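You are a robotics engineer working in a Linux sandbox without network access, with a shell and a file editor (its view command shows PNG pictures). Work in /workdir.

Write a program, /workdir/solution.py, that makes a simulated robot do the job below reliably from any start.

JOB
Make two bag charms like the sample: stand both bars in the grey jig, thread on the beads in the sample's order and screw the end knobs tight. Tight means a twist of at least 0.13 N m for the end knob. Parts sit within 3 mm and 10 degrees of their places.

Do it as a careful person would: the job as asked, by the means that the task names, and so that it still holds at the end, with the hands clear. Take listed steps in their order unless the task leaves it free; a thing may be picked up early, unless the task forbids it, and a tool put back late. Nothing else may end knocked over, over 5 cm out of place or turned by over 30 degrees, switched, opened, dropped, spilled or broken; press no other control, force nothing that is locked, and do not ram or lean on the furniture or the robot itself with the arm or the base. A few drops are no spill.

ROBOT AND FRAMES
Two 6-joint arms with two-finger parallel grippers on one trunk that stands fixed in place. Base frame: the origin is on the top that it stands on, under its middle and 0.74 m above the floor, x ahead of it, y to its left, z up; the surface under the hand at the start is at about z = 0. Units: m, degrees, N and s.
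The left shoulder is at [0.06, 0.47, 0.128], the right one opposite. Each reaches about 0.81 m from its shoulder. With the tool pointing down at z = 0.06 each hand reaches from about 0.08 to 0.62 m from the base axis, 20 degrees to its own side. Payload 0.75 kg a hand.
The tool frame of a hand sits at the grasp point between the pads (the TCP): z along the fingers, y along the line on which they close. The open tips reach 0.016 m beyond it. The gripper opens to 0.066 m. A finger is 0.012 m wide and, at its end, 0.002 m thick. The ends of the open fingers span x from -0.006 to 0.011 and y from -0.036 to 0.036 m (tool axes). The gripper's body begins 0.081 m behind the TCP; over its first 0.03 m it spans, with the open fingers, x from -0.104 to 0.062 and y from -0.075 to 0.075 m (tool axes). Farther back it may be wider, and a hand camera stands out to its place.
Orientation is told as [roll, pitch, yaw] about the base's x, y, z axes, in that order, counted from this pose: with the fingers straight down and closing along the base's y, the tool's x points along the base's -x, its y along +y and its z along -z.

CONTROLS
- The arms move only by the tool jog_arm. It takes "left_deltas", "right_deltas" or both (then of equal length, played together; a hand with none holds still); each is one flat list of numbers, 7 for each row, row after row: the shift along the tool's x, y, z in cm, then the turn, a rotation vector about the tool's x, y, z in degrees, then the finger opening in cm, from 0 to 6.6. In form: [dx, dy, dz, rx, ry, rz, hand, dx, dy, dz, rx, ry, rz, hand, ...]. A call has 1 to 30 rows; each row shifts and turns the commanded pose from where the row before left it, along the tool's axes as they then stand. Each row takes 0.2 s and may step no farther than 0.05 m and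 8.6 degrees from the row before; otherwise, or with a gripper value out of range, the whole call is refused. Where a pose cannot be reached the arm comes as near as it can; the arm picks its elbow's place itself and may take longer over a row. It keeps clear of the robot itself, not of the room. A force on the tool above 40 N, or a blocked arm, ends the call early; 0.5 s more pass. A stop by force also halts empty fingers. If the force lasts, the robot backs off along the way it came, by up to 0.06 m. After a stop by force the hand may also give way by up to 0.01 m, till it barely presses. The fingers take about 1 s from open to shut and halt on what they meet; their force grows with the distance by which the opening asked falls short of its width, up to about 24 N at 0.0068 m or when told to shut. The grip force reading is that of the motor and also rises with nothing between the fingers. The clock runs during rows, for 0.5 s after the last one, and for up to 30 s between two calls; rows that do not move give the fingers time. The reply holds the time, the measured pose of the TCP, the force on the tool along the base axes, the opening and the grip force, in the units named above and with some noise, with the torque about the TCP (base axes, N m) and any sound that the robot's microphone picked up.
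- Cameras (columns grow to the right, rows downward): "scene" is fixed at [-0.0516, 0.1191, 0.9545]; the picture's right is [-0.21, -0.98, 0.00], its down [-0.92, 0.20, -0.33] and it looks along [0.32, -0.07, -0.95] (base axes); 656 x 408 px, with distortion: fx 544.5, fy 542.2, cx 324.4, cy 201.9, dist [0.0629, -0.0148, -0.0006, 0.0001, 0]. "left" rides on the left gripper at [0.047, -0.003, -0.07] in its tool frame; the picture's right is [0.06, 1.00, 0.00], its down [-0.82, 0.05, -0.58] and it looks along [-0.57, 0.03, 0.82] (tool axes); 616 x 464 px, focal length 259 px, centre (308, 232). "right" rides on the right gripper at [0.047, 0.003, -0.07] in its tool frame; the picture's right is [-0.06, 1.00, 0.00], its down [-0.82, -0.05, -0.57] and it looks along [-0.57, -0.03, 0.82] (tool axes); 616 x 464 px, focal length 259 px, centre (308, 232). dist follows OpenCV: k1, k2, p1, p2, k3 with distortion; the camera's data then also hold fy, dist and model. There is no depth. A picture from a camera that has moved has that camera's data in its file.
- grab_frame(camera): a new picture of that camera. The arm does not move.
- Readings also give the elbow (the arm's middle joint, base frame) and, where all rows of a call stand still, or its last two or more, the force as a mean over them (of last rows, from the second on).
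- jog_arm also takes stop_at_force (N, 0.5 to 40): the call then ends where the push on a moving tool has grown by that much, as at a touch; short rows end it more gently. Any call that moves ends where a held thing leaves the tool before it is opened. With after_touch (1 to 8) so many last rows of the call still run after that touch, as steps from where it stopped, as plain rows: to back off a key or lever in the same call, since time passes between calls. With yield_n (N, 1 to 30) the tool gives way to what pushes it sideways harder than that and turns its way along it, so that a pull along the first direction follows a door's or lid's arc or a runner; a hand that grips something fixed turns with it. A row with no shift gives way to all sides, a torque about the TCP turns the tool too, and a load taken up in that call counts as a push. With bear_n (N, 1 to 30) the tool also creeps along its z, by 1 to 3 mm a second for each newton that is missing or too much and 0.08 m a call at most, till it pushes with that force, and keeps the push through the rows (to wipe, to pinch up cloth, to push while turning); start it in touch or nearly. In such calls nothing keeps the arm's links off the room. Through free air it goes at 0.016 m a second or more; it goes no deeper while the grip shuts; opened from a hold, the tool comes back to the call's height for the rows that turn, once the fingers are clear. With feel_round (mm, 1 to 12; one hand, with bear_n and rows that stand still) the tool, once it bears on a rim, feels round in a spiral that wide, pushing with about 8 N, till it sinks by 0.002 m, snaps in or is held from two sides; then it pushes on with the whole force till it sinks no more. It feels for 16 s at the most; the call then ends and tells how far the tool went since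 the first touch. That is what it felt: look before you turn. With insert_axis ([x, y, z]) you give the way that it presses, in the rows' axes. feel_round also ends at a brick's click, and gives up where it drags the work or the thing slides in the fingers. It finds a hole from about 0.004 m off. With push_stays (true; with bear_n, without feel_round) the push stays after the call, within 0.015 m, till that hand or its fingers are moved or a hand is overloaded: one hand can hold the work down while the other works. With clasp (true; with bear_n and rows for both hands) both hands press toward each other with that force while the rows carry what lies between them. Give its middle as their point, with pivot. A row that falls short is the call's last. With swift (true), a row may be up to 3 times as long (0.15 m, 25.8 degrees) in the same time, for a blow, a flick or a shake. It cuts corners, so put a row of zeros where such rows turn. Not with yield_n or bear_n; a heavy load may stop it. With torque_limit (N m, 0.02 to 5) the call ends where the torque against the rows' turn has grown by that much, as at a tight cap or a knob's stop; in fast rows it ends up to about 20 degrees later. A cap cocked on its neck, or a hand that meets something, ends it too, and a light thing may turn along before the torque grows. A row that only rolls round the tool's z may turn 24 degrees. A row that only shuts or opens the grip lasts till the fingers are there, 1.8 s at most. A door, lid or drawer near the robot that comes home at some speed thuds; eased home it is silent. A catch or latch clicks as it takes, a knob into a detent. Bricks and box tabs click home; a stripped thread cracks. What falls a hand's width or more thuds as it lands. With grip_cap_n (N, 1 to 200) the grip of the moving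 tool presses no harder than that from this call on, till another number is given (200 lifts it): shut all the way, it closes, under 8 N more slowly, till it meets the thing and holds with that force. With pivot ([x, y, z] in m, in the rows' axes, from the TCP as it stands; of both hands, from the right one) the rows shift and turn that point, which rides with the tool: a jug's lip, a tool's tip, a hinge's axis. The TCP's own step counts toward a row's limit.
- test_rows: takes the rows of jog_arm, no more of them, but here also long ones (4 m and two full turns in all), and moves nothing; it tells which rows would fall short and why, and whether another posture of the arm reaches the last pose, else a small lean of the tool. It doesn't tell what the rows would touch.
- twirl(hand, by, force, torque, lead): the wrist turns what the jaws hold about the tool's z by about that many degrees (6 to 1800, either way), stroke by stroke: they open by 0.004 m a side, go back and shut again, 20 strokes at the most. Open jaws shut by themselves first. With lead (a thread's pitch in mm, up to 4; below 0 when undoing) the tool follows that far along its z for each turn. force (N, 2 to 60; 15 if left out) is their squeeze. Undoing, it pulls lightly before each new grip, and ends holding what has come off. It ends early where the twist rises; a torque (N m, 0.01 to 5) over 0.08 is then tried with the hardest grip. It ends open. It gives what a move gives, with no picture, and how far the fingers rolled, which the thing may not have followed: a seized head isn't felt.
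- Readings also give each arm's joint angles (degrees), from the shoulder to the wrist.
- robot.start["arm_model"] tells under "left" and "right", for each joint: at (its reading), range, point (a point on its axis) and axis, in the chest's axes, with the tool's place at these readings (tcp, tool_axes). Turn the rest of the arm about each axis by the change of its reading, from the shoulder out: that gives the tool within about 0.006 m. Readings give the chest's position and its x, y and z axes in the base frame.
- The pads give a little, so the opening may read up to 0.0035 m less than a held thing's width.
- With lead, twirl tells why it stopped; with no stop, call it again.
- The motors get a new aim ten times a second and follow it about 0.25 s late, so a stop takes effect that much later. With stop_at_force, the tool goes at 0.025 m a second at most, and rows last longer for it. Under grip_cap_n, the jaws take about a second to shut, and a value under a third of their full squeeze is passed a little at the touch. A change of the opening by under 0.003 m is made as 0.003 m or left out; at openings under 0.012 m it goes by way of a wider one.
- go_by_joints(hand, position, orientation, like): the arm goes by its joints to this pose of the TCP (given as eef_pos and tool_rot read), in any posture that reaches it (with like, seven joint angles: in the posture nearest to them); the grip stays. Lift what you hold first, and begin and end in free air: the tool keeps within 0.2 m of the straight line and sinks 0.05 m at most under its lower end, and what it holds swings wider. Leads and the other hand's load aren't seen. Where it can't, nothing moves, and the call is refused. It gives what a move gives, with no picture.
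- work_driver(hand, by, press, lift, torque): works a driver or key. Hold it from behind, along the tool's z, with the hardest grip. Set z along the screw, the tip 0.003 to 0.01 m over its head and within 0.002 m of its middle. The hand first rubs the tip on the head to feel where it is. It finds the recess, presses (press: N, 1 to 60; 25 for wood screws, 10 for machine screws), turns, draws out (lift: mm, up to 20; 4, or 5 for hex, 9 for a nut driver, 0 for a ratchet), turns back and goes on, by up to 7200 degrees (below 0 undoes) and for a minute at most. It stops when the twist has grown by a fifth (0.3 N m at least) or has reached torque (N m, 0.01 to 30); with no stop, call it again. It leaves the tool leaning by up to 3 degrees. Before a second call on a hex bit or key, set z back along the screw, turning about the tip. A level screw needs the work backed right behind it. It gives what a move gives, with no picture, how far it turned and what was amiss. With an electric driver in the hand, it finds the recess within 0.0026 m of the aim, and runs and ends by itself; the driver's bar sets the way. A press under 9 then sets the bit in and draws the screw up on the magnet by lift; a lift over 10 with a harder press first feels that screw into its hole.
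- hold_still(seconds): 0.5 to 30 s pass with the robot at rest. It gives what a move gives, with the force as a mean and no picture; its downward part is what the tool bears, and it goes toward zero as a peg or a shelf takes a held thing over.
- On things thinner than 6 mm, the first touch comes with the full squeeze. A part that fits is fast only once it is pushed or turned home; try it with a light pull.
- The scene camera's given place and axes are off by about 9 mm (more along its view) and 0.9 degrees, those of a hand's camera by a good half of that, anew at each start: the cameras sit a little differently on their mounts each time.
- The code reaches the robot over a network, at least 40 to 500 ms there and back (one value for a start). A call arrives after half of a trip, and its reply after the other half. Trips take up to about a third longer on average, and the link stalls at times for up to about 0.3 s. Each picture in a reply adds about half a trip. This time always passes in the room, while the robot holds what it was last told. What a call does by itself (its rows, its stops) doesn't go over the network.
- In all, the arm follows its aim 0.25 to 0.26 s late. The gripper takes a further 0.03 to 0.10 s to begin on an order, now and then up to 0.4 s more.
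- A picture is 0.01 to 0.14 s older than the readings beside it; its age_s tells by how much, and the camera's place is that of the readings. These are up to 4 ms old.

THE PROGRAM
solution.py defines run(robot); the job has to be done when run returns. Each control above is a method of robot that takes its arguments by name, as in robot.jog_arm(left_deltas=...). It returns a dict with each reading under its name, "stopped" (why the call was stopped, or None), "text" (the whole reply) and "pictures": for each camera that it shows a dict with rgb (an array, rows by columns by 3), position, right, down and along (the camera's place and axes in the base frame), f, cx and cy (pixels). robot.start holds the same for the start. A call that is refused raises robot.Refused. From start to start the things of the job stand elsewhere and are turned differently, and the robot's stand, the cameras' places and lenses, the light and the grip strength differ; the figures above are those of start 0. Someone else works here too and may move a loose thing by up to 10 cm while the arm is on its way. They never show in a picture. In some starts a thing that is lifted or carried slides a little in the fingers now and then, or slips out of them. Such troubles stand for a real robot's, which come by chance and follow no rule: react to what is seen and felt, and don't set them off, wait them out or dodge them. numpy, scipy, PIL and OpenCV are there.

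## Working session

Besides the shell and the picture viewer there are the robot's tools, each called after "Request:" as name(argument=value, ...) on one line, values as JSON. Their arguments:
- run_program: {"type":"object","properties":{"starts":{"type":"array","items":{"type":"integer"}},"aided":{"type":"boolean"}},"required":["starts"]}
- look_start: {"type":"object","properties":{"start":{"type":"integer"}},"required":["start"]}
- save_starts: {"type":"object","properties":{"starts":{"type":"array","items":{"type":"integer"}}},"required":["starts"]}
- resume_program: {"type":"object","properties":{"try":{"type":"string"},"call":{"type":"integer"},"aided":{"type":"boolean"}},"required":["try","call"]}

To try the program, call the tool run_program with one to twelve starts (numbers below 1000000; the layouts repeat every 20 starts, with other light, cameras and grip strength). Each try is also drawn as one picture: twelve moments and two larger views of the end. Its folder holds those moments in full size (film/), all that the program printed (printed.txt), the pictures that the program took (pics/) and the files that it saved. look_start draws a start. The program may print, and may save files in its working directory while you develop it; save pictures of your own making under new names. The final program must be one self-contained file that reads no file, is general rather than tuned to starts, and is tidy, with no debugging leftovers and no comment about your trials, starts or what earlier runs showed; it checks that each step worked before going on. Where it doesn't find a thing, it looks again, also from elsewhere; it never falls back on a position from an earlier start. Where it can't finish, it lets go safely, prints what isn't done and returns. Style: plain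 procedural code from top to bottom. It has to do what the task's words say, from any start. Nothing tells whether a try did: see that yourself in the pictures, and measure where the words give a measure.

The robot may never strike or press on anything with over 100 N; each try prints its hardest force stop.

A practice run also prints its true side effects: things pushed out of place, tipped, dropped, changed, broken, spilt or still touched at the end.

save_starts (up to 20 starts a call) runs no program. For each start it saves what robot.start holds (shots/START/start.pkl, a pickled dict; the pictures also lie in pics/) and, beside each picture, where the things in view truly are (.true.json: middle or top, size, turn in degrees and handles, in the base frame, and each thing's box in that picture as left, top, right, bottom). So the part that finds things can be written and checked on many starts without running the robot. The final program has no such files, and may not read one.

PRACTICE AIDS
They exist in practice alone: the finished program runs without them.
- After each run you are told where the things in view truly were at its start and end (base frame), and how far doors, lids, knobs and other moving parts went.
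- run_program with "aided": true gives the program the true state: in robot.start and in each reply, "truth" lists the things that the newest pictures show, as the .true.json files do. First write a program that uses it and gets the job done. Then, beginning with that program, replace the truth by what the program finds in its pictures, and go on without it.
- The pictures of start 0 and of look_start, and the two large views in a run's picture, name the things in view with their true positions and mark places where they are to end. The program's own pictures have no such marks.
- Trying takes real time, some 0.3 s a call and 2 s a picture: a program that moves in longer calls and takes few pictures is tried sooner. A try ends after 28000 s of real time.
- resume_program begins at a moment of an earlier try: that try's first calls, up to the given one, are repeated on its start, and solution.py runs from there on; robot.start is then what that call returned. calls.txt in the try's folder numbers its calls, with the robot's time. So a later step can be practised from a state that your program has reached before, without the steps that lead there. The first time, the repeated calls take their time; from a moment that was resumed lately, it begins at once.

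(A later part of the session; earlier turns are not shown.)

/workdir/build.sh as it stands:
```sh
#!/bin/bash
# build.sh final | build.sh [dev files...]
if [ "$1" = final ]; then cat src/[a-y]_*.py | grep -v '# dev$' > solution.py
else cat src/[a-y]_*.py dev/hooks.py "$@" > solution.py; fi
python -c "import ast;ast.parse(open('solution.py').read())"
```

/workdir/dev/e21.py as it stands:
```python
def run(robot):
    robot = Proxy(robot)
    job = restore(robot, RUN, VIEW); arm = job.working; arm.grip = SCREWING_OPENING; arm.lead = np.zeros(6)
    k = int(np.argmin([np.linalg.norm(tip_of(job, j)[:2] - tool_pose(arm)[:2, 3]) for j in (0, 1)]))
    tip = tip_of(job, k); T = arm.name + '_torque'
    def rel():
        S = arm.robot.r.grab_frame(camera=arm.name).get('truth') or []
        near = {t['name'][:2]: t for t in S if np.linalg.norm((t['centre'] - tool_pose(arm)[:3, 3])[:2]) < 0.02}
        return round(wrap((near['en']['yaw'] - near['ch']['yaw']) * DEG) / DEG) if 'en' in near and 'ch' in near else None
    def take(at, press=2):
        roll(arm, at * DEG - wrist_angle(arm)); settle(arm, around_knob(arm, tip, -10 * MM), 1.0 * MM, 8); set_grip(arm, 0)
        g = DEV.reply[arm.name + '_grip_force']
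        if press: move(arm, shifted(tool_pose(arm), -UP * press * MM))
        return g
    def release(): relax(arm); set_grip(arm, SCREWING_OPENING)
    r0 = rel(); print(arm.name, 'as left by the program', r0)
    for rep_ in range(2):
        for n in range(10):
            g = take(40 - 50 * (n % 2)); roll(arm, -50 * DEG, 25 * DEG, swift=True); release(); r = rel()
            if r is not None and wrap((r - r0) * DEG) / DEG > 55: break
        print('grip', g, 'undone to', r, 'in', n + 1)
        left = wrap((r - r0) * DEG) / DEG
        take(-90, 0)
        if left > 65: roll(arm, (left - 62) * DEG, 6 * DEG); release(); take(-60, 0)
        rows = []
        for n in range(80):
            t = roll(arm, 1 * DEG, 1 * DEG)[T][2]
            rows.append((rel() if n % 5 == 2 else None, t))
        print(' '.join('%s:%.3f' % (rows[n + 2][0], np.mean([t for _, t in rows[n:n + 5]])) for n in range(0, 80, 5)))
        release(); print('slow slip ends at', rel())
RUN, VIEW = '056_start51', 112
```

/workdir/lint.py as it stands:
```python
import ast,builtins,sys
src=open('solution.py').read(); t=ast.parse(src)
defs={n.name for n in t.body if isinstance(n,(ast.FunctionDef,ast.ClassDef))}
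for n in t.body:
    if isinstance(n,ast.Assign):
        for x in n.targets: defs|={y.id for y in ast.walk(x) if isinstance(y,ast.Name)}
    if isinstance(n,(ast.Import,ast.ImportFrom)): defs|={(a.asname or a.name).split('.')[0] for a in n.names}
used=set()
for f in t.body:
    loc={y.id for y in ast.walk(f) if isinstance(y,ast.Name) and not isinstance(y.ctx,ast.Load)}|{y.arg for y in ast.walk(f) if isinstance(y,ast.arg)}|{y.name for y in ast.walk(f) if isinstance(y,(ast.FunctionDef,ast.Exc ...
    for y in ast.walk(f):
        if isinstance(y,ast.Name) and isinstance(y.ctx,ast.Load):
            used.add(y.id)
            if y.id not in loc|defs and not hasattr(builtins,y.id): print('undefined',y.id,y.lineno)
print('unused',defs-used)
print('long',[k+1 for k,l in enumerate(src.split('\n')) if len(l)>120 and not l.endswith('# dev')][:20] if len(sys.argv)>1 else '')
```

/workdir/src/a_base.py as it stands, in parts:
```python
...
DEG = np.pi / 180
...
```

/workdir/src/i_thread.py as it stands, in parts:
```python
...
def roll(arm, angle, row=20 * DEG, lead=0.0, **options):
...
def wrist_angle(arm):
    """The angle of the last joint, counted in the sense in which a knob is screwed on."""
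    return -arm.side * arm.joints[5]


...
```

```bash
cd /workdir && for r in 046 047 048; do for f in runs/${r}_*/printed.txt; do echo "== $f"; cat $f | cut -c1-700; done; done; cat > dev/e22.py <<'EOF'
def run(robot):
    r = robot.jog_arm(left_deltas=[0.0] * 7, right_deltas=[0.0] * 7)
    R = [robot.hold_still(seconds=0.5) for _ in range(4)]
    print('G', *['%.1f' % np.mean([r[n + '_grip_force'] for r in R]) for n in ('left', 'right')])
EOF
```

```text
== runs/046_start37/printed.txt
start 138
39
37:0.53/0.06 34:0.51/0.02 31:0.42/0.03 28:0.45/0.07 25:0.21/0.04 22:0.08/0.02 19:0.45/0.02 16:0.36/0.06 13:0.48/0.04 10:0.46/0.01 7:0.46/0.09 4:0.68/0.08 1:0.32/0.04 -3:0.19/0.02 -6:0.28/0.03 -8:0.64/0.09 
-9
0.04 STOP rolled 18.2 -26
0.06 STOP rolled 2.4 -28
0.08 STOP rolled 6.0 -32
0.09 STOP rolled 8.5 -34
0.1 STOP rolled 9.6 -35
0.11 STOP rolled 11.4 -36
0.12 STOP rolled 14.1 -37
0.13 - rolled 29.1 -38
0.14 - rolled 28.8 -38
0.15 - rolled 28.9 -37
0.16 - rolled 29.3 -38
0.17 - rolled 28.8 -38
0.18 - rolled 28.7 -37
base -38 base -39 base -38 swift -44 swift -45 swift -46 swift -46 swift -47 swift -47 
== runs/047_start37/printed.txt
start 138
25 25 0.04 {'swift': True}  rolled 25 in 0.8 113 
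25 25 0.07 {'swift': True}  rolled 24 in 0.7 89 
50 25 0.1 {'swift': True}  rolled 50 in 1.0 40 
50 25 0.14 {'swift': True}  rolled 49 in 0.9 -9 
220 15 0.1  ): the torque gre rolled 41 in 1.5 -44 
50 25 0.14 {'swift': True}  rolled 48 in 1.0 -44 
50 25 0.14 {'swift': True} ): the torque gre rolled 14 in 1.0 -44 
50 25 0.14 {'swift': True}  rolled 49 in 1.0 -44 
50 25 0.16 {'swift': True}  rolled 49 in 0.9 -44 
50 25 0.18 {'swift': True}  rolled 49 in 1.0 -45 
50 25 0.2 {'swift': True}  rolled 48 in 0.9 -45 
50 25 0.22 {'swift': True}  rolled 49 in 1.0 -44 
50 25 None {'swift': True}  rolled 48 in 0.9 -45 
50 25 None {'swift': True}  rolled 48 in 1.0 -45 
24 4 0.1   rolled 23 in 3.0 -45 
24 4 0.12   rolled 22 in 3.0 -46 
24 4 0.13   rolled 22 in 3.0 -45 
24 4 0.13   rolled 22 in 3.0 -45 
30 10 0.13   rolled 29 in 1.5 -45 
30 10 0.13   rolled 29 in 1.5 -46 
30 10 0.14   rolled 29 in 1.5 -46 
30 10 0.15   rolled 29 in 1.6 -45 
25 25 None {'swift': True}  rolled 24 in 0.7 -45 
25 25 None {'swift': True}  rolled 24 in 0.8 -46 
25 25 None {'swift': True}  rolled 24 in 0.7 -45 
75 25 None {'swift': True} ): the held thing rolled 74 in 1.6 -50 
75 25 None {'swift': True}  rolled 74 in 1.2 -50 
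75 25 None {'swift': True}  rolled 74 in 1.2 -50 
== runs/048_start37/printed.txt
start -50
[0, 0, 0, 23, 23] 0 {} 0.1:T10(-48) 0.13:-45(-48) 0.14:T14(-49) 0.15:-45(-48) 0.16:-45(-48) 0.18:-45(-49) 0.2:-45(-50)
[0.3, 0.3, 0.3, 23, 23] 0 {} 0.1:T10(-50) 0.13:-45(-50) 0.14:T12(-48) 0.15:-46(-49) 0.16:-46(-49) 0.18:-46(-49) 0.2:-46(-48)
[0.3, 0.3, 0.3, 25, 25] 0 {'swift': True} 0.1:T7(-49) 0.13:-49(-50) 0.14:-49(-50) 0.15:-49(-50) 0.16:-50(-50) 0.18:-50(-50) 0.2:L51(-50)
[1, 1, 1, 15, 15, 15] 0 {} 0.1:T10(-50) 0.13:-47(-50) 0.14:-47(-50) 0.15:-47(-50) 0.16:-47(-50) 0.18:-47(-50) 0.2:-47(-50)
[1, 1, 1, 15, 15, 15] 6 {} 0.1:T15(-51) 0.13:-46(-50) 0.14:-46(-50) 0.15:-46(-50) 0.16:-46(-50) 0.18:-46(-50) 0.2:-46(-50)
[23, 23] 6 {} 0.1:T20(-50) 0.13:-44(-50) 0.14:-44(-50) 0.15:-44(-50) 0.16:-45(-50) 0.18:-44(-50) 0.2:-44(-50)
```

```bash
cd /workdir && cut -c690-1500 runs/046_start37/printed.txt | head -3; head -3 runs/046_start37/printed.txt | tail -1 | cut -c200-900; python - <<'EOF'
s=open('dev/e21.py').read()
i=s.index("        rows = []"); j=s.index("RUN, VIEW")
s=s[:i]+'''        release(); out = []
        for limit in (0.03, 0.04, 0.05, 0.06, 0.07, 0.08, 0.09, 0.1, 0.11, 0.12, 0.13, 0.14):
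            take(-20, 0); j0 = wrist_angle(arm)
            r = roll(arm, 30 * DEG, 1 * DEG, torque_limit=limit); rolled = (wrist_angle(arm) - j0) / DEG
            release(); out.append('%s:%s%.0f(%s)' % (limit, 'T' if r['stopped'] else '-', rolled, rel()))
        print(*out); out = []
        for n in range(8):
            take((n * 72 + 90) % 180 - 90 - 11); t = roll(arm, 23 * DEG, 23 * DEG)[T][2]; release(); out.append('%s/%.2f' % (rel(), t))
        print('quick', *out); out = []
        for n in range(8):
            take((n * 72 + 90) % 180 - 90 - 11); t = roll(arm, 25 * DEG, 25 * DEG, swift=True)[T][2]; release(); out.append('%s/%.2f' % (rel(), t))
        print('swift', *out); break
'''+s[j:]
open('dev/e23.py','w').write(s)
EOF
./build.sh dev/e23.py
```

```text
/0.09 Traceback (most recent call last):
  File "<string>", line 1, in <module>
    import ast;ast.parse(open('solution.py').read())
               ~~~~~~~~~^^^^^^^^^^^^^^^^^^^^^^^^^^^^
    return compile(source, filename, mode, flags,
                   _feature_version=feature_version, optimize=optimize)
  File "<unknown>", line 1921
    RUN, VIEW); arm = job.working; arm.grip = SCREWING_OPENING; arm.lead = np.zeros(6)
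             ^
SyntaxError: unmatched ')'
```

Request:
resume_program(try="056_start51", call=696, aided=true)

```text
start 51: the program crashed; ended at 791 s after 0 calls; force stops 0; side effects: none; picture: runs/061_start51/film.png
truly, at the start (base frame, m): beading jig middle [0.233, 0.047, 0.012], turned -34.0 degrees; charm bar middle [0.215, -0.09, 0.055], turned -74.0 degrees; teal bead middle [0.331, 0.303, 0.011], turned 80.0 degrees; white bead middle [0.316, 0.218, 0.009], turned 80.0 degrees; pink bead middle [0.241, 0.319, 0.012], turned 80.0 degrees; yellow bead middle [0.226, 0.235, 0.009], turned 80.0 degrees; blue bead middle [0.233, 0.277, 0.011], turned 80.0 degrees; charm bar middle [0.228, -0.138, 0.055], turned -74.0 degrees; teal bead middle [0.294, 0.354, 0.011], turned 80.0 degrees; white bead middle [0.279, 0.269, 0.009], turned 80.0 degrees; pink bead middle [0.271, 0.227, 0.012], turned 80.0 degrees; blue bead middle [0.324, 0.261, 0.011], turned 80.0 degrees; end knob middle [0.362, 0.05, 0.008], turned 63.0 degrees; end knob middle [0.299, -0.194, 0.008], turned 66.0 degrees; rack side middle [0.312, -0.425, 0.085], turned -90.0 degrees; rack side middle [0.312, -0.355, 0.085], turned -90.0 degrees
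truly, at the end (base frame, m): beading jig middle [0.233, 0.047, 0.012], turned -34.0 degrees; pink bead middle [0.203, 0.066, 0.065], turned 102.0 degrees; blue bead middle [0.204, 0.067, 0.089], turned 43.0 degrees; charm bar middle [0.204, 0.066, 0.057], turned -36.0 degrees; teal bead middle [0.204, 0.066, 0.04], turned 110.0 degrees; white bead middle [0.204, 0.067, 0.052], turned 70.0 degrees; yellow bead middle [0.203, 0.067, 0.078], turned 29.0 degrees; end knob middle [0.262, 0.028, 0.104], turned 17.0 degrees; end knob middle [0.204, 0.066, 0.104], turned -104.0 degrees; bar holder middle [0.222, -0.116, 0.011], turned -74.0 degrees; rack side middle [0.312, -0.425, 0.085], turned -90.0 degrees; rack side middle [0.312, -0.355, 0.085], turned -90.0 degrees; bead tray middle [0.282, 0.29, 0.006], turned -100.0 degrees; red bead middle [0.286, 0.311, 0.012], turned 80.0 degrees; side holder middle [0.31, -0.39, 0.011], turned -90.0 degrees; sample charm middle [0.469, 0.098, 0.075], turned -111.0 degrees
Traceback (most recent call last):
  File "solution.py", line 1921
    RUN, VIEW); arm = job.working; arm.grip = SCREWING_OPENING; arm.lead = np.zeros(6)
             ^
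SyntaxError: unmatched ')'
```

```bash
cd /workdir && ./build.sh final && python lint.py 1 && wc -l solution.py && cat build.sh && cat src/i_thread.py && cat dev/e21.py
```

```text
unused {'run'}
long []
1769 solution.py
#!/bin/bash
# build.sh final | build.sh [dev files...]
if [ "$1" = final ]; then cat src/[a-y]_*.py | grep -v '# dev$' > solution.py
else cat src/[a-y]_*.py dev/hooks.py "$@" > solution.py; fi
python -c "import ast;ast.parse(open('solution.py').read())"


# ---------------------------------------------------------------- threading

def tip_of(job, k):
    return apply(jig_slot(job, k), [0, 0, BAR_HEIGHT])


def over_tip(tip, kind, held, yaw, rise):
    """The tool's pose at which the held thing is upright, with its underside so far above the bar's tip."""
    return pose(tip + UP * (KINDS[kind][1] / 2 + rise), rotation(UP * yaw)) @ inverse(held)


def plain_grip(lean=0.0):
    return pose([0, 0, 11 * MM], tool_axes(0, lean).T)


def threading_plan(job, arm, k, kind, held, spare=8 * MM):
    """The best heading for the hand at the bar, or None."""
    tip = tip_of(job, k)
    options = [SimpleNamespace(cost=0.3 * off, yaw=yaw,
                               poses=[over_tip(tip, kind, held, yaw, rise) for rise in (32 * MM, -24 * MM)])
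               for yaw, off in yaws_from(arm, tip)]
    return choose(arm, options, 30 * MM, ("charm", k), "jig", spare=spare)


def leans_at_bar(job, arm, k, kind):
    """The leans of the hand at which it can bring a thing to this bar, each with its cost."""
    plans = {lean: threading_plan(job, arm, k, kind, plain_grip(lean)) for lean in LEANS}
    return {lean: plan.cost + 5 * abs(lean) for lean, plan in plans.items() if plan is not None}


def look_at_bar(job, arm, k, kind, held, rise):
    """Hover over the bar and measure the jig from there. Gives the picture and the hand's heading."""
    for _ in range(3):
        plan = threading_plan(job, arm, k, kind, held) or threading_plan(job, arm, k, kind, held, 3 * MM)
        if plan is None:
            raise Trouble("a bar is out of reach")
        hover = over_tip(tip_of(job, k) + rotation(UP * plan.yaw) @ [2 * MM, 0, 0], kind, held, plan.yaw, rise)
        travel(arm, hover, 5 * MM)
        settle(arm, hover, 2 * MM, 2)
        view = look(arm)
        if jig_in_place(job, view):
            return view, plan.yaw
        find_jig_again(job, arm)
    raise Trouble("the jig cannot be measured")


def slide_on(arm, goal, deepest):
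    """Lower the held thing in short steps until something bears it. Gives its depth under the bar's tip."""
    free, width = 3.5, arm.width
    for rise in np.array([19, 12, 8, 5, 2.5, 0, -2.5, -5, -8, -12, -19]) * MM:
        if rise < -deepest or miss_of(arm, goal(rise))[2] < 1.5 * MM:
            continue
        move(arm, goal(rise))
        rep(arm, goal(rise), ' at %.1f' % (rise / MM))  # dev
        if rise > 6 * MM:
            free = max(free, arm.force[2])
        elif arm.force[2] > free + 3.5 or arm.width < width - 0.6 * MM or miss_of(arm, goal(rise))[2] > 6.5 * MM:
            break
    return -miss_of(arm, goal(0))[2]


def set_on_bar(job, arm, k, held):
    """Lower the held thing over the bar's tip, let go of it and lift the hand."""
    kind = arm.holding
    deepest, enough = (9 * MM, 3.2 * MM) if kind == "knob" else (20 * MM, 6 * MM)
    for ahead, aside in np.array([[0, 0], [0, 0], [1.5, 0], [-1.5, 0], [0, 0], [0, 1.3], [0, -1.3], [3, 0], [-3, 0]]):
        view, yaw = look_at_bar(job, arm, k, kind, held, 30 * MM)
        held = measure_held(view, held)
        tip = measure_tip(view, tip_of(job, k))
        say('  AIM', np.round(apply(view.tool, held[:3, 3]) - tip, 5).tolist(), 'yaw %.0f' % (yaw / DEG))  # dev
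        aim = tip + rotation(UP * yaw) @ [ahead * MM, aside * MM, 0]
        if slide_on(arm, lambda rise: over_tip(aim, kind, held, yaw, rise), deepest) > enough:
            relax(arm)
            set_grip(arm, opening_for(kind))
            lift(arm, deepest + 25 * MM)
            return
        say('MISSED', kind)  # dev
        lift(arm, 15 * MM)
    raise Trouble(f"a {name_of(kind)} does not go onto its bar")


def load_bar(job, k, kind):
    """Bring a part to the bar, unless one was let go there and has not been looked at yet."""
    charm = job.charms[k]
    if charm.last_grip is None:
        held = fetch(job, k, kind)
        try:
            set_on_bar(job, job.working, k, held)
        except Dropped:
            say('DROPPED', kind, tool_pose(job.working)[:3, 3] / MM)  # dev
            clear_hand(job.working)
        charm.last_grip = held


def stack_top(job, k, count):
    """The point on which the next bead lies, after so many have been threaded."""
    return apply(jig_slot(job, k), UP * (COLLAR_HEIGHT + sum(KINDS[bead][1] for bead in job.charms[k].beads[:count])))


def check_standing(job, k, view):
    """Give up unless the picture shows the bar or one of its coloured beads in place."""
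    charm = job.charms[k]
    shares = [side_share(view, stack_top(job, k, n), kind) for n, kind in enumerate(charm.beads) if kind != "white"]
    say('STANDING?', np.round(shares, 2), bar_shows(view, jig_slot(job, k), 50 * MM))  # dev
    if max(shares, default=0) < 0.3 and not bar_shows(view, jig_slot(job, k), 50 * MM):
        charm.standing = False
        raise Hopeless("a bar no longer stands in the jig")


def thread_bead(job, k, kind):
    load_bar(job, k, kind)
    charm = job.charms[k]
    view, _ = look_at_bar(job, job.working, k, kind, charm.last_grip, 26 * MM)
    charm.last_grip = None
    foot = stack_top(job, k, len(charm.beads))
    say('THREADED', kind, '%.2f' % side_share(view, foot, kind))  # dev
    if side_share(view, foot, kind) < 0.45:
        check_standing(job, k, view)
        raise Trouble(f"a {kind} bead has not got onto its bar")
    charm.beads.append(kind)


# ---------------------------------------------------------------- screwing

def knob_depth(charm):
    """How far the knob's underside is below the bar's tip."""
    return THREAD_START + min(charm.turned / (2 * np.pi), THREAD_TURNS) * THREAD_PITCH


def knob_on_bar(job, arm, k):
    """Look for a knob on this bar. Gives the place of the tip inside it, or None."""
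    arm.grip = opening_for("knob")
    view, _ = look_at_bar(job, arm, k, "knob", plain_grip(), 26 * MM)
    rise = UP * (KINDS["knob"][1] / 2 - knob_depth(job.charms[k]))
    fit = fit_round(view, "knob", pose(tip_of(job, k) + rise), grid(np.eye(3)[0], 6 * MM, np.eye(3)[1], 6 * MM),
                    np.r_[3 * MM, 3 * MM, 0.3 * MM, [0.01 * DEG] * 3])
    say('KNOB on bar %.2f c%.2f s%.2f' % (fit.score, fit.colour, fit.strength), (fit.pose[:3, 3] - rise - tip_of(job, k)) / MM)  # dev
    if fit.score > 0.3 and fit.colour > 0.7:
        return fit.pose[:3, 3] - rise
    check_standing(job, k, view)
    return None


def roll(arm, angle, row=20 * DEG, lead=0.0, **options):
    count = int(np.ceil(abs(angle) / row - 0.01)) or 1
    step = np.array([0, 0, lead / (2 * np.pi), 0, 0, 1]) * angle / count
    reply = send_rows(arm, [step] * count, **options)
    if reply["stopped"]:
        arm.lead = np.zeros(6)
    return reply


def wrist_angle(arm):
    """The angle of the last joint, counted in the sense in which a knob is screwed on."""
    return -arm.side * arm.joints[5]


def around_knob(arm, tip, rise):
    """The upright pose round the knob, with the hand's heading as it is."""
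    return over_tip(tip, "knob", plain_grip(), heading(tool_pose(arm)[:3, 1]) - np.pi / 2, rise)


def stroke(arm, charm, tip, middle, angle, row, **options):
    """Take the knob anew, press it down a little and turn it, with the wrist passing this middle angle halfway.

    Gives the twist at the end, and whether the stroke was cut short.
    """
    roll(arm, middle - angle / 2 - wrist_angle(arm))
    goal = around_knob(arm, tip, -knob_depth(charm))
    settle(arm, goal, 1.3 * MM, 8)
    rep(arm, goal, ' regrip')  # dev
    set_grip(arm, 0)
    if arm.width < LEAST_ON_A_BEAD:
        raise Trouble("the fingers have not closed on the knob")
    move(arm, shifted(tool_pose(arm), -UP * 2 * MM))
    start = wrist_angle(arm)
    reply = roll(arm, angle, row, THREAD_PITCH, **options)
    charm.turned += wrist_angle(arm) - start
    twist = reply[arm.name + "_torque"][2] if arm.width > LEAST_ON_A_BEAD else 0.0
    say('   stroke %.1f of %.0f' % ((wrist_angle(arm) - start) / DEG, angle / DEG), 'Tz', twist, 'w %.1f' % (arm.width / MM), 'STOP' * bool(reply['stopped']), knob_truth(arm))  # dev
    relax(arm)
    set_grip(arm, SCREWING_OPENING)
    return twist, bool(reply["stopped"])


def tighten(arm, charm, tip):
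    """Turn the knob on in quick, short strokes. Tells whether it ends tight.

    A pad that slips pushes the knob aside, so each stroke grips it from another side, which centres it again.
    """
    twists = []
    while len(twists) < 15 and (len(twists) < 3 or max(twists[-3:]) >= SNUG):
        middle = wrap(len(twists) * 144 * DEG) / 2
        twists.append(stroke(arm, charm, tip, middle, 23 * DEG, 23 * DEG)[0])
        if len(twists) >= 5 and np.mean(twists[-4:]) >= SNUG and twists[-1] >= TIGHT:
            say('TIGHTENED turned %.0f' % (charm.turned / DEG), [round(t * 100) for t in twists])  # dev
            return True
    say('TIGHTENED not, turned %.0f' % (charm.turned / DEG), [round(t * 100) for t in twists])  # dev
    return False


def screw_down(arm, charm, tip):
    """Spin the knob down in long strokes until it resists, and tighten it."""
    step_through(arm, lambda rise: around_knob(arm, tip, rise - knob_depth(charm)), (12 * MM, 0))
    for _ in range(18):
        twist, cut_short = stroke(arm, charm, tip, 0, 220 * DEG, 15 * DEG, torque_limit=SNUG)
        if (cut_short or twist >= SNUG) and tighten(arm, charm, tip):
            return
    raise Trouble("a knob does not get tight")


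def screw_knob(job, k):
    load_bar(job, k, "knob")
    charm = job.charms[k]
    upright = threading_plan(job, job.right, k, "knob", plain_grip())
    arm = bring_out(job, job.left if upright is None else job.right)
    tip = knob_on_bar(job, arm, k)
    if tip is None:
        charm.last_grip, charm.turned = None, 0.0
        raise Trouble("a knob has not stayed on its bar")
    screw_down(arm, charm, tip)
    lift(arm, 35 * MM)
    if knob_on_bar(job, arm, k) is None:
        raise Trouble("a knob is not to be seen on its bar")
    charm.tight = True
def run(robot):
    robot = Proxy(robot)
    job = restore(robot, RUN, VIEW); arm = job.working; arm.grip = SCREWING_OPENING; arm.lead = np.zeros(6)
    k = int(np.argmin([np.linalg.norm(tip_of(job, j)[:2] - tool_pose(arm)[:2, 3]) for j in (0, 1)]))
    tip = tip_of(job, k); T = arm.name + '_torque'
    def rel():
        S = arm.robot.r.grab_frame(camera=arm.name).get('truth') or []
        near = {t['name'][:2]: t for t in S if np.linalg.norm((t['centre'] - tool_pose(arm)[:3, 3])[:2]) < 0.02}
        return round(wrap((near['en']['yaw'] - near['ch']['yaw']) * DEG) / DEG) if 'en' in near and 'ch' in near else None
    def take(at, press=2):
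        roll(arm, at * DEG - wrist_angle(arm)); settle(arm, around_knob(arm, tip, -10 * MM), 1.0 * MM, 8); set_grip(arm, 0)
        g = DEV.reply[arm.name + '_grip_force']
        if press: move(arm, shifted(tool_pose(arm), -UP * press * MM))
        return g
    def release(): relax(arm); set_grip(arm, SCREWING_OPENING)
    r0 = rel(); print(arm.name, 'as left by the program', r0)
    for rep_ in range(2):
        for n in range(10):
            g = take(40 - 50 * (n % 2)); roll(arm, -50 * DEG, 25 * DEG, swift=True); release(); r = rel()
            if r is not None and wrap((r - r0) * DEG) / DEG > 55: break
        print('grip', g, 'undone to', r, 'in', n + 1)
        left = wrap((r - r0) * DEG) / DEG
        take(-90, 0)
        if left > 65: roll(arm, (left - 62) * DEG, 6 * DEG); release(); take(-60, 0)
        rows = []
        for n in range(80):
            t = roll(arm, 1 * DEG, 1 * DEG)[T][2]
            rows.append((rel() if n % 5 == 2 else None, t))
        print(' '.join('%s:%.3f' % (rows[n + 2][0], np.mean([t for _, t in rows[n:n + 5]])) for n in range(0, 80, 5)))
        release(); print('slow slip ends at', rel())
RUN, VIEW = '056_start51', 112
```

```bash
cd /workdir && cat src/j_job.py && cat dev/hooks.py && ls dev runs | tail -80
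```

```text
# ---------------------------------------------------------------- the job

def bring_out(job, arm):
    """Give this arm the table to itself."""
    if job.working is not arm:
        park(job.working)
        job.working = arm
    return arm


def clear_hand(arm):
    """Put what the hand holds back where it came from, open the fingers and lift them clear."""
    def over_source(rise):
        return shifted(arm.source, UP * rise)

    if arm.holding:
        try:
            travel(arm, over_source(50 * MM), 45 * MM)
            step_through(arm, over_source, (35 * MM, 26 * MM))
            if arm.holding == "bar":
                seat_bar(arm, over_source)
            else:
                step_through(arm, over_source, np.array([14, 8, 1]) * MM)
        except Trouble as trouble:
            print(f"While putting a part back: {trouble}.")
    set_grip(arm, max(arm.grip, 30 * MM))
    lift(arm, max(0.16 - tool_pose(arm)[2, 3], 0.01))


def persist(job, step, *arguments):
    """Try a step until it has worked, but not for ever."""
    for tries_left in reversed(range(6)):
        try:
            return step(job, *arguments)
        except Trouble as trouble:
            say('TROUBLE', step.__name__, trouble, tool_pose(job.working)[:3, 3] / MM)  # dev
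            clear_hand(job.working)
            if not tries_left or isinstance(trouble, Hopeless):
                raise
            print(f"Trying again, as {trouble}.")


def prepare_left(job):
    """Calibrate the left arm, and find the beads with it."""
    arm = bring_out(job, job.left)
    job.jig, views = calibrate(arm, job.jig)
    show_cal(arm)  # dev
    arm.room_floor = 0.02
    update_room(job)
    for view in views:
        note_things(job, view)
    beads = [thing.pose[:3, 3] for thing in job.loose if thing.kind != "knob"]
    note_things(job, look_from_above(arm, np.median(beads, axis=0) if beads else np.array([0.28, 0.2])))
    say(show_loose(job))  # dev


def make_charms(job):
    bring_out(job, job.right)
    survey(job)
    order = persist(job, read_sample)
    prepare_left(job)
    for _ in job.charms:
        persist(job, move_bar)
    for k in range(2):
        for kind in order:
            persist(job, thread_bead, k, kind)
    for k in range(2):
        persist(job, screw_knob, k)


def report(job):
    for number, charm in enumerate(job.charms, 1):
        undone = [words for words, done in (("its bar does not stand in the jig", charm.standing),
                                            ("it lacks beads", len(charm.beads) == BEADS_ON_A_BAR),
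                                            ("it has no tight knob", charm.tight)) if not done]
        print(f"Charm {number} is " + ("not done: " + ", ".join(undone) if undone else "done") + ".")


def run(robot):
    robot = Proxy(robot)  # dev
    job = SimpleNamespace(room={}, loose=[], in_holder=[True, True])
    job.left, job.right = make_arm(robot, "left", job.room), make_arm(robot, "right", job.room)
    job.charms = [SimpleNamespace(standing=False, beads=[], last_grip=None, turned=0.0, tight=False) for _ in range(2)]
    job.working = job.left
    DEV.job = job  # dev
    for stage in (make_charms, lambda job: clear_hand(job.working), lambda job: park(job.working)):
        try:
            stage(job)
        except (Trouble, robot.Refused) as trouble:
            print(f"Stopped, as {trouble}.")
    report(job)
    summary()  # dev


# ================================================================ development hooks
import pickle, time, traceback, inspect
np.set_printoptions(suppress=True, precision=2, linewidth=220)
DEV = SimpleNamespace(views=[], calls=0, t=0.0, truth={}, log=[], start=None)
class Proxy:
    def __init__(s, robot): s.r = robot; s.start = robot.start; s.Refused = robot.Refused; DEV.aided = 'truth' in robot.start
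    def __getattr__(s, name):
        def call(**kw):
            reply = getattr(s.r, name)(**kw); DEV.calls += 1
            DEV.t = reply.get('time_s', DEV.t); DEV.reply = reply
            if reply.get('stopped'): log('   [call %d stopped: %s]' % (DEV.calls, reply['stopped'][:150]))
            if odd(reply): log('   [call %d %s]' % (DEV.calls, odd(reply)))
            return reply
        return call
def arm_state(arm): return {k: (list(v) if k == 'whites' else v) for k, v in vars(arm).items() if k not in ('robot', 'room')}
_make_view = make_view
def make_view(arm, picture):
    view = _make_view(arm, picture)
    tag = '/'.join(f.function for f in reversed(inspect.stack(0)[2:6]) if f.function not in ('run', 'dev_run', '<module>', 'job_run', 'look'))
    p = {k: picture[k] for k in ('position', 'right', 'down', 'along', 'f', 'cx', 'cy')}
    p['png'] = cv2.imencode('.jpg' if False else '.png', np.asarray(picture['rgb']), [cv2.IMWRITE_PNG_COMPRESSION, 1])[1]
    view.index = len(DEV.views); DEV.views.append(1)
    with open('views.pk', 'ab') as f: pickle.dump(dict(picture=p, arm=arm_state(arm), tag=tag, call=DEV.calls, t=DEV.t, truth=DEV.reply.get('truth'), job=job_state()), f)
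    return view
def log(line): open('log.txt', 'a').write(line + '\n'); DEV.log.append(line)
def say(*a): log('[%d %.0fs v%d] ' % (DEV.calls, DEV.t, len(DEV.views) - 1) + ' '.join(map(str, a)))
def summary():
    odd = [l for l in DEV.log if any(w in l for w in ('MISSED', 'DROPPED', 'TROUBLE', 'NOT PICKED', 'SLID', 'heard'))]
    for l in odd[:5]: print(l[:70])
    print(len(odd), 'events;', [l[l.index('turned'):] for l in DEV.log if 'TIGHTENED' in l])
def show_cal(arm):
    m = difference(arm.told_mount, arm.mount); b = difference(np.eye(4), arm.base)
    say(arm.name, 'dq', arm.offsets / DEG, 'cam', m[:3] / MM, m[3:] / DEG, 'base', b[:3] / MM, b[3:] / DEG)
def truth(robot, name): return [t for t in robot.start['truth'] if t['name'] == name]
def rep(arm, goal, tag):
    t = tool_pose(arm); d = goal[:3,:3].T @ miss_of(arm, goal); m = miss_of(arm, goal); y = goal[:3, 1]; x = np.cross(y, UP)
    say(tag, 'miss out/side/up', np.array([m @ x, m @ y, m[2]]) / MM, 'rot', (difference(goal, t)[3:] / DEG).round(1), 'Fz', arm.force[2], 'w %.1f' % (arm.width / MM))
def extra(reply):
    return ' | '.join(l for l in reply['text'].split('\n') if not l.startswith(('left_', 'right_', 'chest', 'time_s')))
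def true_things(kind):
    return [t for t in DEV.reply.get('truth') or [] if t['name'].split()[-1] != 'jig' and 'holder' not in t['name'] and kind in t['name'].split()]
def truth_of(view, thing):
    T = true_things(thing.kind)
    if not T: return ''
    t = min(T, key=lambda t: np.linalg.norm(np.array(t['centre']) - thing.pose[:3, 3]))
    return 'true %s tilt %s' % ([round(c * 1000) for c in t['centre']], t['tilt'])
def truth_in_hand(view, kind):
    T = true_things(kind)
    if not T: return ''
    t = min(T, key=lambda t: np.linalg.norm(np.array(t['centre']) - view.tool[:3, 3]))
    return 'true-tool %s tilt %s' % (np.round((np.array(t['centre']) - view.tool[:3, 3]) * 1000), t['tilt'])
def show_loose(job): return ' '.join('%s(%.0f,%.0f,%.0f)' % (t.kind, *t.pose[:3, 3] / MM) for t in job.loose)
def job_state():
    j = getattr(DEV, 'job', None)
    return None if j is None else {k: v for k, v in vars(j).items() if k not in ('left', 'right', 'room', 'working')} | {'working_name': j.working.name}
def restore(robot, run, index):
    with open('/workdir/runs/' + run + '/views.pk', 'rb') as f: R = [pickle.load(f) for _ in range(index + 1)]
    job = SimpleNamespace(room={}, **R[-1]['job'])
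    if not hasattr(job, 'fixed'): job.fixed = post_points(np.zeros(3), 0.03, 0.5)
    for name in ('left', 'right'):
        state = [r['arm'] for r in R if r['arm']['name'] == name]
        arm = SimpleNamespace(robot=robot, room=job.room, **state[-1]) if state else None
        if arm: take_readings(arm, robot.start); arm.holding = getattr(arm, 'holding', None)
        setattr(job, name, arm)
    job.working = getattr(job, getattr(job, 'working_name', 'right')); DEV.job = job; update_room(job)
    return job

def odd(r): return ' '.join(l for l in r['text'].split('\n') if l.startswith('heard'))
def knob_truth(arm):
    if not DEV.aided: return ''
    T = arm.robot.r.grab_frame(camera='right').get('truth') or []; DEV.calls += 1
    return ' '.join('z%d y%d t%s' % (round(t['centre'][2] * 1000), t['yaw'], t['tilt']) for t in T if 'knob' in t['name'] and np.linalg.norm(t['centre'] - tool_pose(arm)[:3, 3]) < 0.04)
def dev_drop(arm):
    if not DEV.aided: return
    T = arm.robot.r.grab_frame(camera='scene').get('truth') or []; DEV.calls += 1
    say('  lying:', [(t['name'], t['centre'], t['tilt']) for t in T if t['tilt'] > 10])
038_start36
039_start37
039_start38
039_start39
039_start40
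039_start41
039_start42
039_start43
039_start44
040_start37
041_start37
042_start37
043_start37
044_start37
045_start37
046_start37
047_start37
048_start37
049_start45
049_start46
049_start47
049_start48
049_start49
049_start50
049_start51
049_start52
049_start53
049_start54
049_start55
049_start56
050_start54
051_start54
052_start37
053_start37
054_start42
054_start47
054_start49
054_start51
054_start53
054_start58
055_start45
055_start47
055_start51
055_start53
055_start54
055_start56
055_start57
055_start58
055_start59
055_start60
055_start61
055_start62
056_start47
056_start51
056_start58
056_start62
056_start63
056_start64
056_start65
056_start66
056_start67
056_start68
056_start69
056_start70
057_start64
057_start71
057_start72
057_start73
057_start74
057_start75
057_start76
057_start77
057_start78
057_start79
057_start80
057_start81
058_start79
059_start79
060_start51
061_start51
```

```bash
cd /workdir && cat dev/e23.py; echo ------; cat runs/060_start51/printed.txt | head -30; cat src/a_base.py
```

```text
def run(robot):
    robot = Proxy(robot)
    job = restore(robot, RUN, VIEW); arm = job.working; arm.grip = SCREWING_OPENING; arm.lead = np.zeros(6)
    k = int(np.argmin([np.linalg.norm(tip_of(job, j)[:2] - tool_pose(arm)[:2, 3]) for j in (0, 1)]))
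    tip = tip_of(job, k); T = arm.name + '_torque'
    def rel():
        S = arm.robot.r.grab_frame(camera=arm.name).get('truth') or []
        near = {t['name'][:2]: t for t in S if np.linalg.norm((t['centre'] - tool_pose(arm)[:3, 3])[:2]) < 0.02}
        return round(wrap((near['en']['yaw'] - near['ch']['yaw']) * DEG) / DEG) if 'en' in near and 'ch' in near else None
    def take(at, press=2):
        roll(arm, at * DEG - wrist_angle(arm)); settle(arm, around_knob(arm, tip, -10 * MM), 1.0 * MM, 8); set_grip(arm, 0)
        g = DEV.reply[arm.name + '_grip_force']
        if press: move(arm, shifted(tool_pose(arm), -UP * press * MM))
        return g
    def release(): relax(arm); set_grip(arm, SCREWING_OPENING)
    r0 = rel(); print(arm.name, 'as left by the program', r0)
    for rep_ in range(2):
        for n in range(10):
            g = take(40 - 50 * (n % 2)); roll(arm, -50 * DEG, 25 * DEG, swift=True); release(); r = rel()
            if r is not None and wrap((r - r0) * DEG) / DEG > 55: break
        print('grip', g, 'undone to', r, 'in', n + 1)
        left = wrap((r - r0) * DEG) / DEG
        take(-90, 0)
        if left > 65: roll(arm, (left - 62) * DEG, 6 * DEG); release(); take(-60, 0)
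        release(); out = []
        for limit in (0.03, 0.04, 0.05, 0.06, 0.07, 0.08, 0.09, 0.1, 0.11, 0.12, 0.13, 0.14):
            take(-20, 0); j0 = wrist_angle(arm)
            r = roll(arm, 30 * DEG, 1 * DEG, torque_limit=limit); rolled = (wrist_angle(arm) - j0) / DEG
            release(); out.append('%s:%s%.0f(%s)' % (limit, 'T' if r['stopped'] else '-', rolled, rel()))
        print(*out); out = []
        for n in range(8):
            take((n * 72 + 90) % 180 - 90 - 11); t = roll(arm, 23 * DEG, 23 * DEG)[T][2]; release(); out.append('%s/%.2f' % (rel(), t))
        print('quick', *out); out = []
        for n in range(8):
            take((n * 72 + 90) % 180 - 90 - 11); t = roll(arm, 25 * DEG, 25 * DEG, swift=True)[T][2]; release(); out.append('%s/%.2f' % (rel(), t))
        print('swift', *out); break
RUN, VIEW); arm = job.working; arm.grip = SCREWING_OPENING; arm.lead = np.zeros(6)
    k = int(np.argmin([np.linalg.norm(tip_of(job, j)[:2] - tool_pose(arm)[:2, 3]) for j in (0, 1)]))
    tip = tip_of(job, k); T = arm.name + '_torque'
    def rel():
        S = arm.robot.r.grab_frame(camera=arm.name).get('truth') or []
        near = {t['name'][:2]: t for t in S if np.linalg.norm((t['centre'] - tool_pose(arm)[:3, 3])[:2]) < 0.02}
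        return round(wrap((near['en']['yaw'] - near['ch']['yaw']) * DEG) / DEG) if 'en' in near and 'ch' in near else None
    def take(at, press=2):
        roll(arm, at * DEG - wrist_angle(arm)); settle(arm, around_knob(arm, tip, -10 * MM), 1.0 * MM, 8); set_grip(arm, 0)
        g = DEV.reply[arm.name + '_grip_force']
        if press: move(arm, shifted(tool_pose(arm), -UP * press * MM))
        return g
    def release(): relax(arm); set_grip(arm, SCREWING_OPENING)
    r0 = rel(); print(arm.name, 'as left by the program', r0)
    for rep_ in range(2):
        for n in range(10):
            g = take(40 - 50 * (n % 2)); roll(arm, -50 * DEG, 25 * DEG, swift=True); release(); r = rel()
            if r is not None and wrap((r - r0) * DEG) / DEG > 55: break
        print('grip', g, 'undone to', r, 'in', n + 1)
        left = wrap((r - r0) * DEG) / DEG
        take(-90, 0)
        if left > 65: roll(arm, (left - 62) * DEG, 6 * DEG); release(); take(-60, 0)
        rows = []
        for n in range(80):
            t = roll(arm, 1 * DEG, 1 * DEG)[T][2]
            rows.append((rel() if n % 5 == 2 else None, t))
        print(' '.join('%s:%.3f' % (rows[n + 2][0], np.mean([t for _, t in rows[n:n + 5]])) for n in range(0, 80, 5)))
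        release(); print('slow slip ends at', rel())
RUN, VIEW = '056_start51', 112
------
left as left by the program -68
grip 29.0 undone to 32 in 3
-2:0.006 -7:0.038 -12:0.052 -17:0.036 -22:0.056 -27:0.064 -31:0.074 -37:0.076 -41:0.086 -45:0.090 -49:0.098 -54:0.108 -58:0.134 -62:0.124 -65:0.104 -67:0.122
slow slip ends at -68
grip 29.2 undone to 36 in 3
-3:0.028 -8:0.022 -12:0.050 -16:0.074 -22:0.082 -26:0.094 -32:0.056 -36:0.070 -40:0.098 -45:0.130 -50:0.106 -55:0.114 -59:0.106 -62:0.124 -66:0.122 -69:0.104
slow slip ends at -71
"""Make two bag charms like the sample.

The right hand stands the bars in the jig and screws on the knobs; the left hand threads the beads.
Both arms are first calibrated by looking at the jig, and every thing is measured with the hand's
own camera just before it is taken or put in place. Poses are 4 x 4 matrices, in metres and radians.
"""
from types import SimpleNamespace

import cv2
import numpy as np
from scipy import ndimage
from scipy.optimize import least_squares
from scipy.spatial.transform import Rotation

MM = 0.001
DEG = np.pi / 180
UP = np.array([0.0, 0.0, 1.0])
TOOL_DOWN = np.diag([-1.0, 1.0, -1.0])

# The hand. Its opening reads no less than LEAST_ON_... while it holds such a thing.
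JOINTS = [0, 1, 3, 4, 5, 6]
OPEN = 66 * MM
FINGERTIP, PAD_WIDTH = 16 * MM, 13 * MM
WRIST = 200 * MM
ROW_LIMITS = np.array([49 * MM, 8.4 * DEG])
LEAST_ON_A_BAR, LEAST_ON_A_BEAD = 0.4 * MM, 9 * MM

# The table. Nothing on it is as high as SKY.
BEADS_ON_A_BAR = 5
SKY = 0.185
LEANS = np.radians([0, 12, -12, 24, -24, 35, -35, 40])
WORK_MIDDLE, WORK_HALF_WIDTH = np.array([0.25, -0.04, 0.0]), 0.44

# The blocks, each with places in its own frame, which lies in the middle of its top.
JIG_SIZE = np.array([140, 60, 24]) * MM
SLOT_SIZE = np.array([14.9, 4.8]) * MM
SLOT_PLACES = (-35 * MM, 35 * MM)
HOLDER_SIZE = np.array([100, 45, 22]) * MM
HOLDER_PLACES = (-25 * MM, 25 * MM)
SAMPLE_SIZE = np.array([60, 90, 26]) * MM
PLATE_SIZE = np.array([6, 70, 150]) * MM
PLATE_PLACE = 24 * MM
SAMPLE_STACK = np.array([-6, 0, 24]) * MM
TRAY_FLOOR = 4 * MM

# A bar's frame lies in the middle of its collar's underside, with x along the tab's width.
COLLAR_HEIGHT, SHAFT_RADIUS, BAR_HEIGHT = 9 * MM, 2 * MM, 82 * MM
BAR_GRIP, BAR_OPENING = 41 * MM, 24 * MM

# Each kind of round thing: its radius, its height, the radius of its flat ends and its hue.
KINDS = {
    "teal": (7.3 * MM, 14 * MM, 5.6 * MM, 175),
    "white": (8.05 * MM, 10 * MM, 6.5 * MM, None),
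    "pink": (9.7 * MM, 16 * MM, 5.7 * MM, 338),
    "yellow": (8.05 * MM, 10 * MM, 6.5 * MM, 48),
    "blue": (8.35 * MM, 13 * MM, 5.3 * MM, 228),
    "red": (9.7 * MM, 16 * MM, 5.7 * MM, 1),
    "purple": (7.3 * MM, 14 * MM, 5.6 * MM, 272),
    "knob": (7.55 * MM, 16 * MM, 7.55 * MM, 37),
}
BEADS = [kind for kind in KINDS if kind != "knob"]
BORE_RADIUS, COUNTERSINK = 2.5 * MM, 1.3 * MM
KNOB_PROFILE = np.array([[6.6, -8], [7.6, -7], [7.6, 2], [6.9, 4.4], [4.3, 6.7], [0, 8]]) * MM
THREAD_START, THREAD_PITCH, THREAD_TURNS = 5.7 * MM, 0.7 * MM, 6
SCREWING_OPENING = 38 * MM
SNUG, TIGHT = 0.1, 0.13


class Trouble(Exception):
    """A step has not worked."""


class Dropped(Trouble):
    """A held thing has left the fingers."""


class Hopeless(Trouble):
    """Trying again would not help."""


# ---------------------------------------------------------------- geometry

def pose(position=(0, 0, 0), axes=None):
    result = np.eye(4)
    result[:3, 3] = position
    if axes is not None:
        result[:3, :3] = axes
    return result


def rotation(vector):
    return cv2.Rodrigues(np.asarray(vector, float))[0]


def rotation_vector(axes):
    return Rotation.from_matrix(axes).as_rotvec()


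def nudge(six):
    """The pose of a small shift (first three numbers) and turn (last three)."""
    return pose(six[:3], rotation(six[3:]))


def difference(start, end):
    """The shift and turn that lead from one pose to another, in the axes of the first."""
    step = inverse(start) @ end
    return np.r_[step[:3, 3], rotation_vector(step[:3, :3])]


def inverse(frame):
    return pose(-frame[:3, :3].T @ frame[:3, 3], frame[:3, :3].T)


def apply(frame, points):
    return np.asarray(points) @ frame[:3, :3].T + frame[:3, 3]


def shifted(frame, shift):
    return pose(frame[:3, 3] + shift, frame[:3, :3])


def unit(vectors):
    return vectors / np.maximum(np.linalg.norm(vectors, axis=-1, keepdims=True), 1e-12)


def flat_pose(x, y, yaw, z=0.0):
    return pose([x, y, z], rotation(UP * yaw))


def level(frame, height):
    return flat_pose(frame[0, 3], frame[1, 3], heading(frame[:3, 0]), height)


def heading(vector):
    return np.arctan2(vector[1], vector[0])


def wrap(angle):
    return (angle + np.pi) % (2 * np.pi) - np.pi


def tool_axes(yaw, lean=0.0):
    """Tool axes with the camera looking towards yaw and the fingers leaning that way by lean."""
    return rotation(UP * yaw) @ rotation([0, -lean, 0]) @ TOOL_DOWN


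def true_axes(columns):
    u, _, v = np.linalg.svd(np.array(columns, float).T)
    return u @ v


# ---------------------------------------------------------------- arm model

def read_pose(reply, name):
    turn = Rotation.from_euler("xyz", reply[name + "_tool_rot"], degrees=True)
    return pose(reply[name + "_eef_pos"], turn.as_matrix() @ TOOL_DOWN)


def told_camera(picture):
    return pose(picture["position"], true_axes([picture[key] for key in ("right", "down", "along")]))


def make_arm(robot, name, room):
    start = robot.start
    model = start["arm_model"][name]
    chest = np.array(start["chest position"])
    arm = SimpleNamespace(robot=robot, name=name, side=1 if name == "left" else -1, whites=[])
    arm.room, arm.room_floor = room, SKY - 0.02
    arm.zero = np.radians(model["at"])[JOINTS]
    arm.limits = np.radians(model["range"])[JOINTS]
    arm.points = np.array(model["point"])[JOINTS] + chest
    arm.axes = unit(np.array(model["axis"])[JOINTS])
    arm.home = pose(model["tcp"] + chest, true_axes(model["tool_axes"]))
    arm.told_mount = inverse(read_pose(start, name)) @ told_camera(start["pictures"][name])
    arm.mount = arm.told_mount
    arm.offsets = np.zeros(6)
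    arm.base = np.eye(4)
    arm.lead = np.zeros(6)
    arm.grip, arm.holding, arm.source = OPEN, None, None
    take_readings(arm, start)
    return arm


def forward(arm, joints):
    """The tool's pose and its Jacobian at these joint angles, by the robot's own model."""
    frame = np.eye(4)
    axes, points = [], []
    for axis, point, angle in zip(arm.axes, arm.points, joints - arm.zero):
        axes.append(frame[:3, :3] @ axis)
        points.append(apply(frame, point))
        turn = rotation(axis * angle)
        frame = frame @ pose(point - turn @ point, turn)
    tool = frame @ arm.home
    return tool, np.vstack([np.cross(axes, tool[:3, 3] - np.array(points)).T, np.transpose(axes)])


def solve_joints(arm, goal, joints):
    """Joint angles near the given ones at which the robot's own model reaches the goal, or None."""
    for _ in range(30):
        tool, jacobian = forward(arm, joints)
        miss = np.r_[goal[:3, 3] - tool[:3, 3], rotation_vector(goal[:3, :3] @ tool[:3, :3].T)]
        if np.abs(miss).max() < 1e-5:
            return joints
        step = np.linalg.solve(jacobian.T @ jacobian + 1e-6 * np.eye(6), jacobian.T @ miss)
        joints = joints + step * min(1.0, 0.4 / np.abs(step).max())
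    return None


def take_readings(arm, reply):
    coarse = np.radians(reply[arm.name + "_joint angles"])[JOINTS]
    fine = solve_joints(arm, read_pose(reply, arm.name), coarse)
    arm.joints = coarse if fine is None else fine
    arm.width = reply[arm.name + "_grip_width"]
    arm.force = np.array(reply.get(arm.name + "_mean force", reply[arm.name + "_force"]))


def tool_pose(arm, joints=None):
    """Where the tool truly is, by the calibration."""
    return arm.base @ forward(arm, (arm.joints if joints is None else joints) + arm.offsets)[0]


def solve_true(arm, goal, joints):
    found = solve_joints(arm, inverse(arm.base) @ goal, joints + arm.offsets)
    return None if found is None else found - arm.offsets


def joints_for(arm, goal, spare=0.0):
    """The joint readings at which the tool truly has this pose, or None unless it is in reach with this to spare."""
    wrist = apply(inverse(arm.base) @ goal, [0, 0, -WRIST]) - arm.points[1]
    if not 0.14 + spare < np.linalg.norm(wrist) < 0.602 - spare:
        return None
    roll = arm.side * wrap(heading(goal[:3, 1]) - np.pi / 2 - heading(wrist))
    joints = solve_true(arm, goal, np.array([-arm.side * heading(wrist), 15 * DEG, 80 * DEG, 0, 75 * DEG, roll]))
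    if joints is None:
        return None
    joints[5] = wrap(joints[5])
    margins = np.r_[joints - arm.limits[:, 0], arm.limits[:, 1] - joints,
                    joints[4] - 11 * DEG, 79 * DEG - abs(joints[3])]
    return joints if margins.min() > 2.5 * DEG + spare / WRIST else None
```

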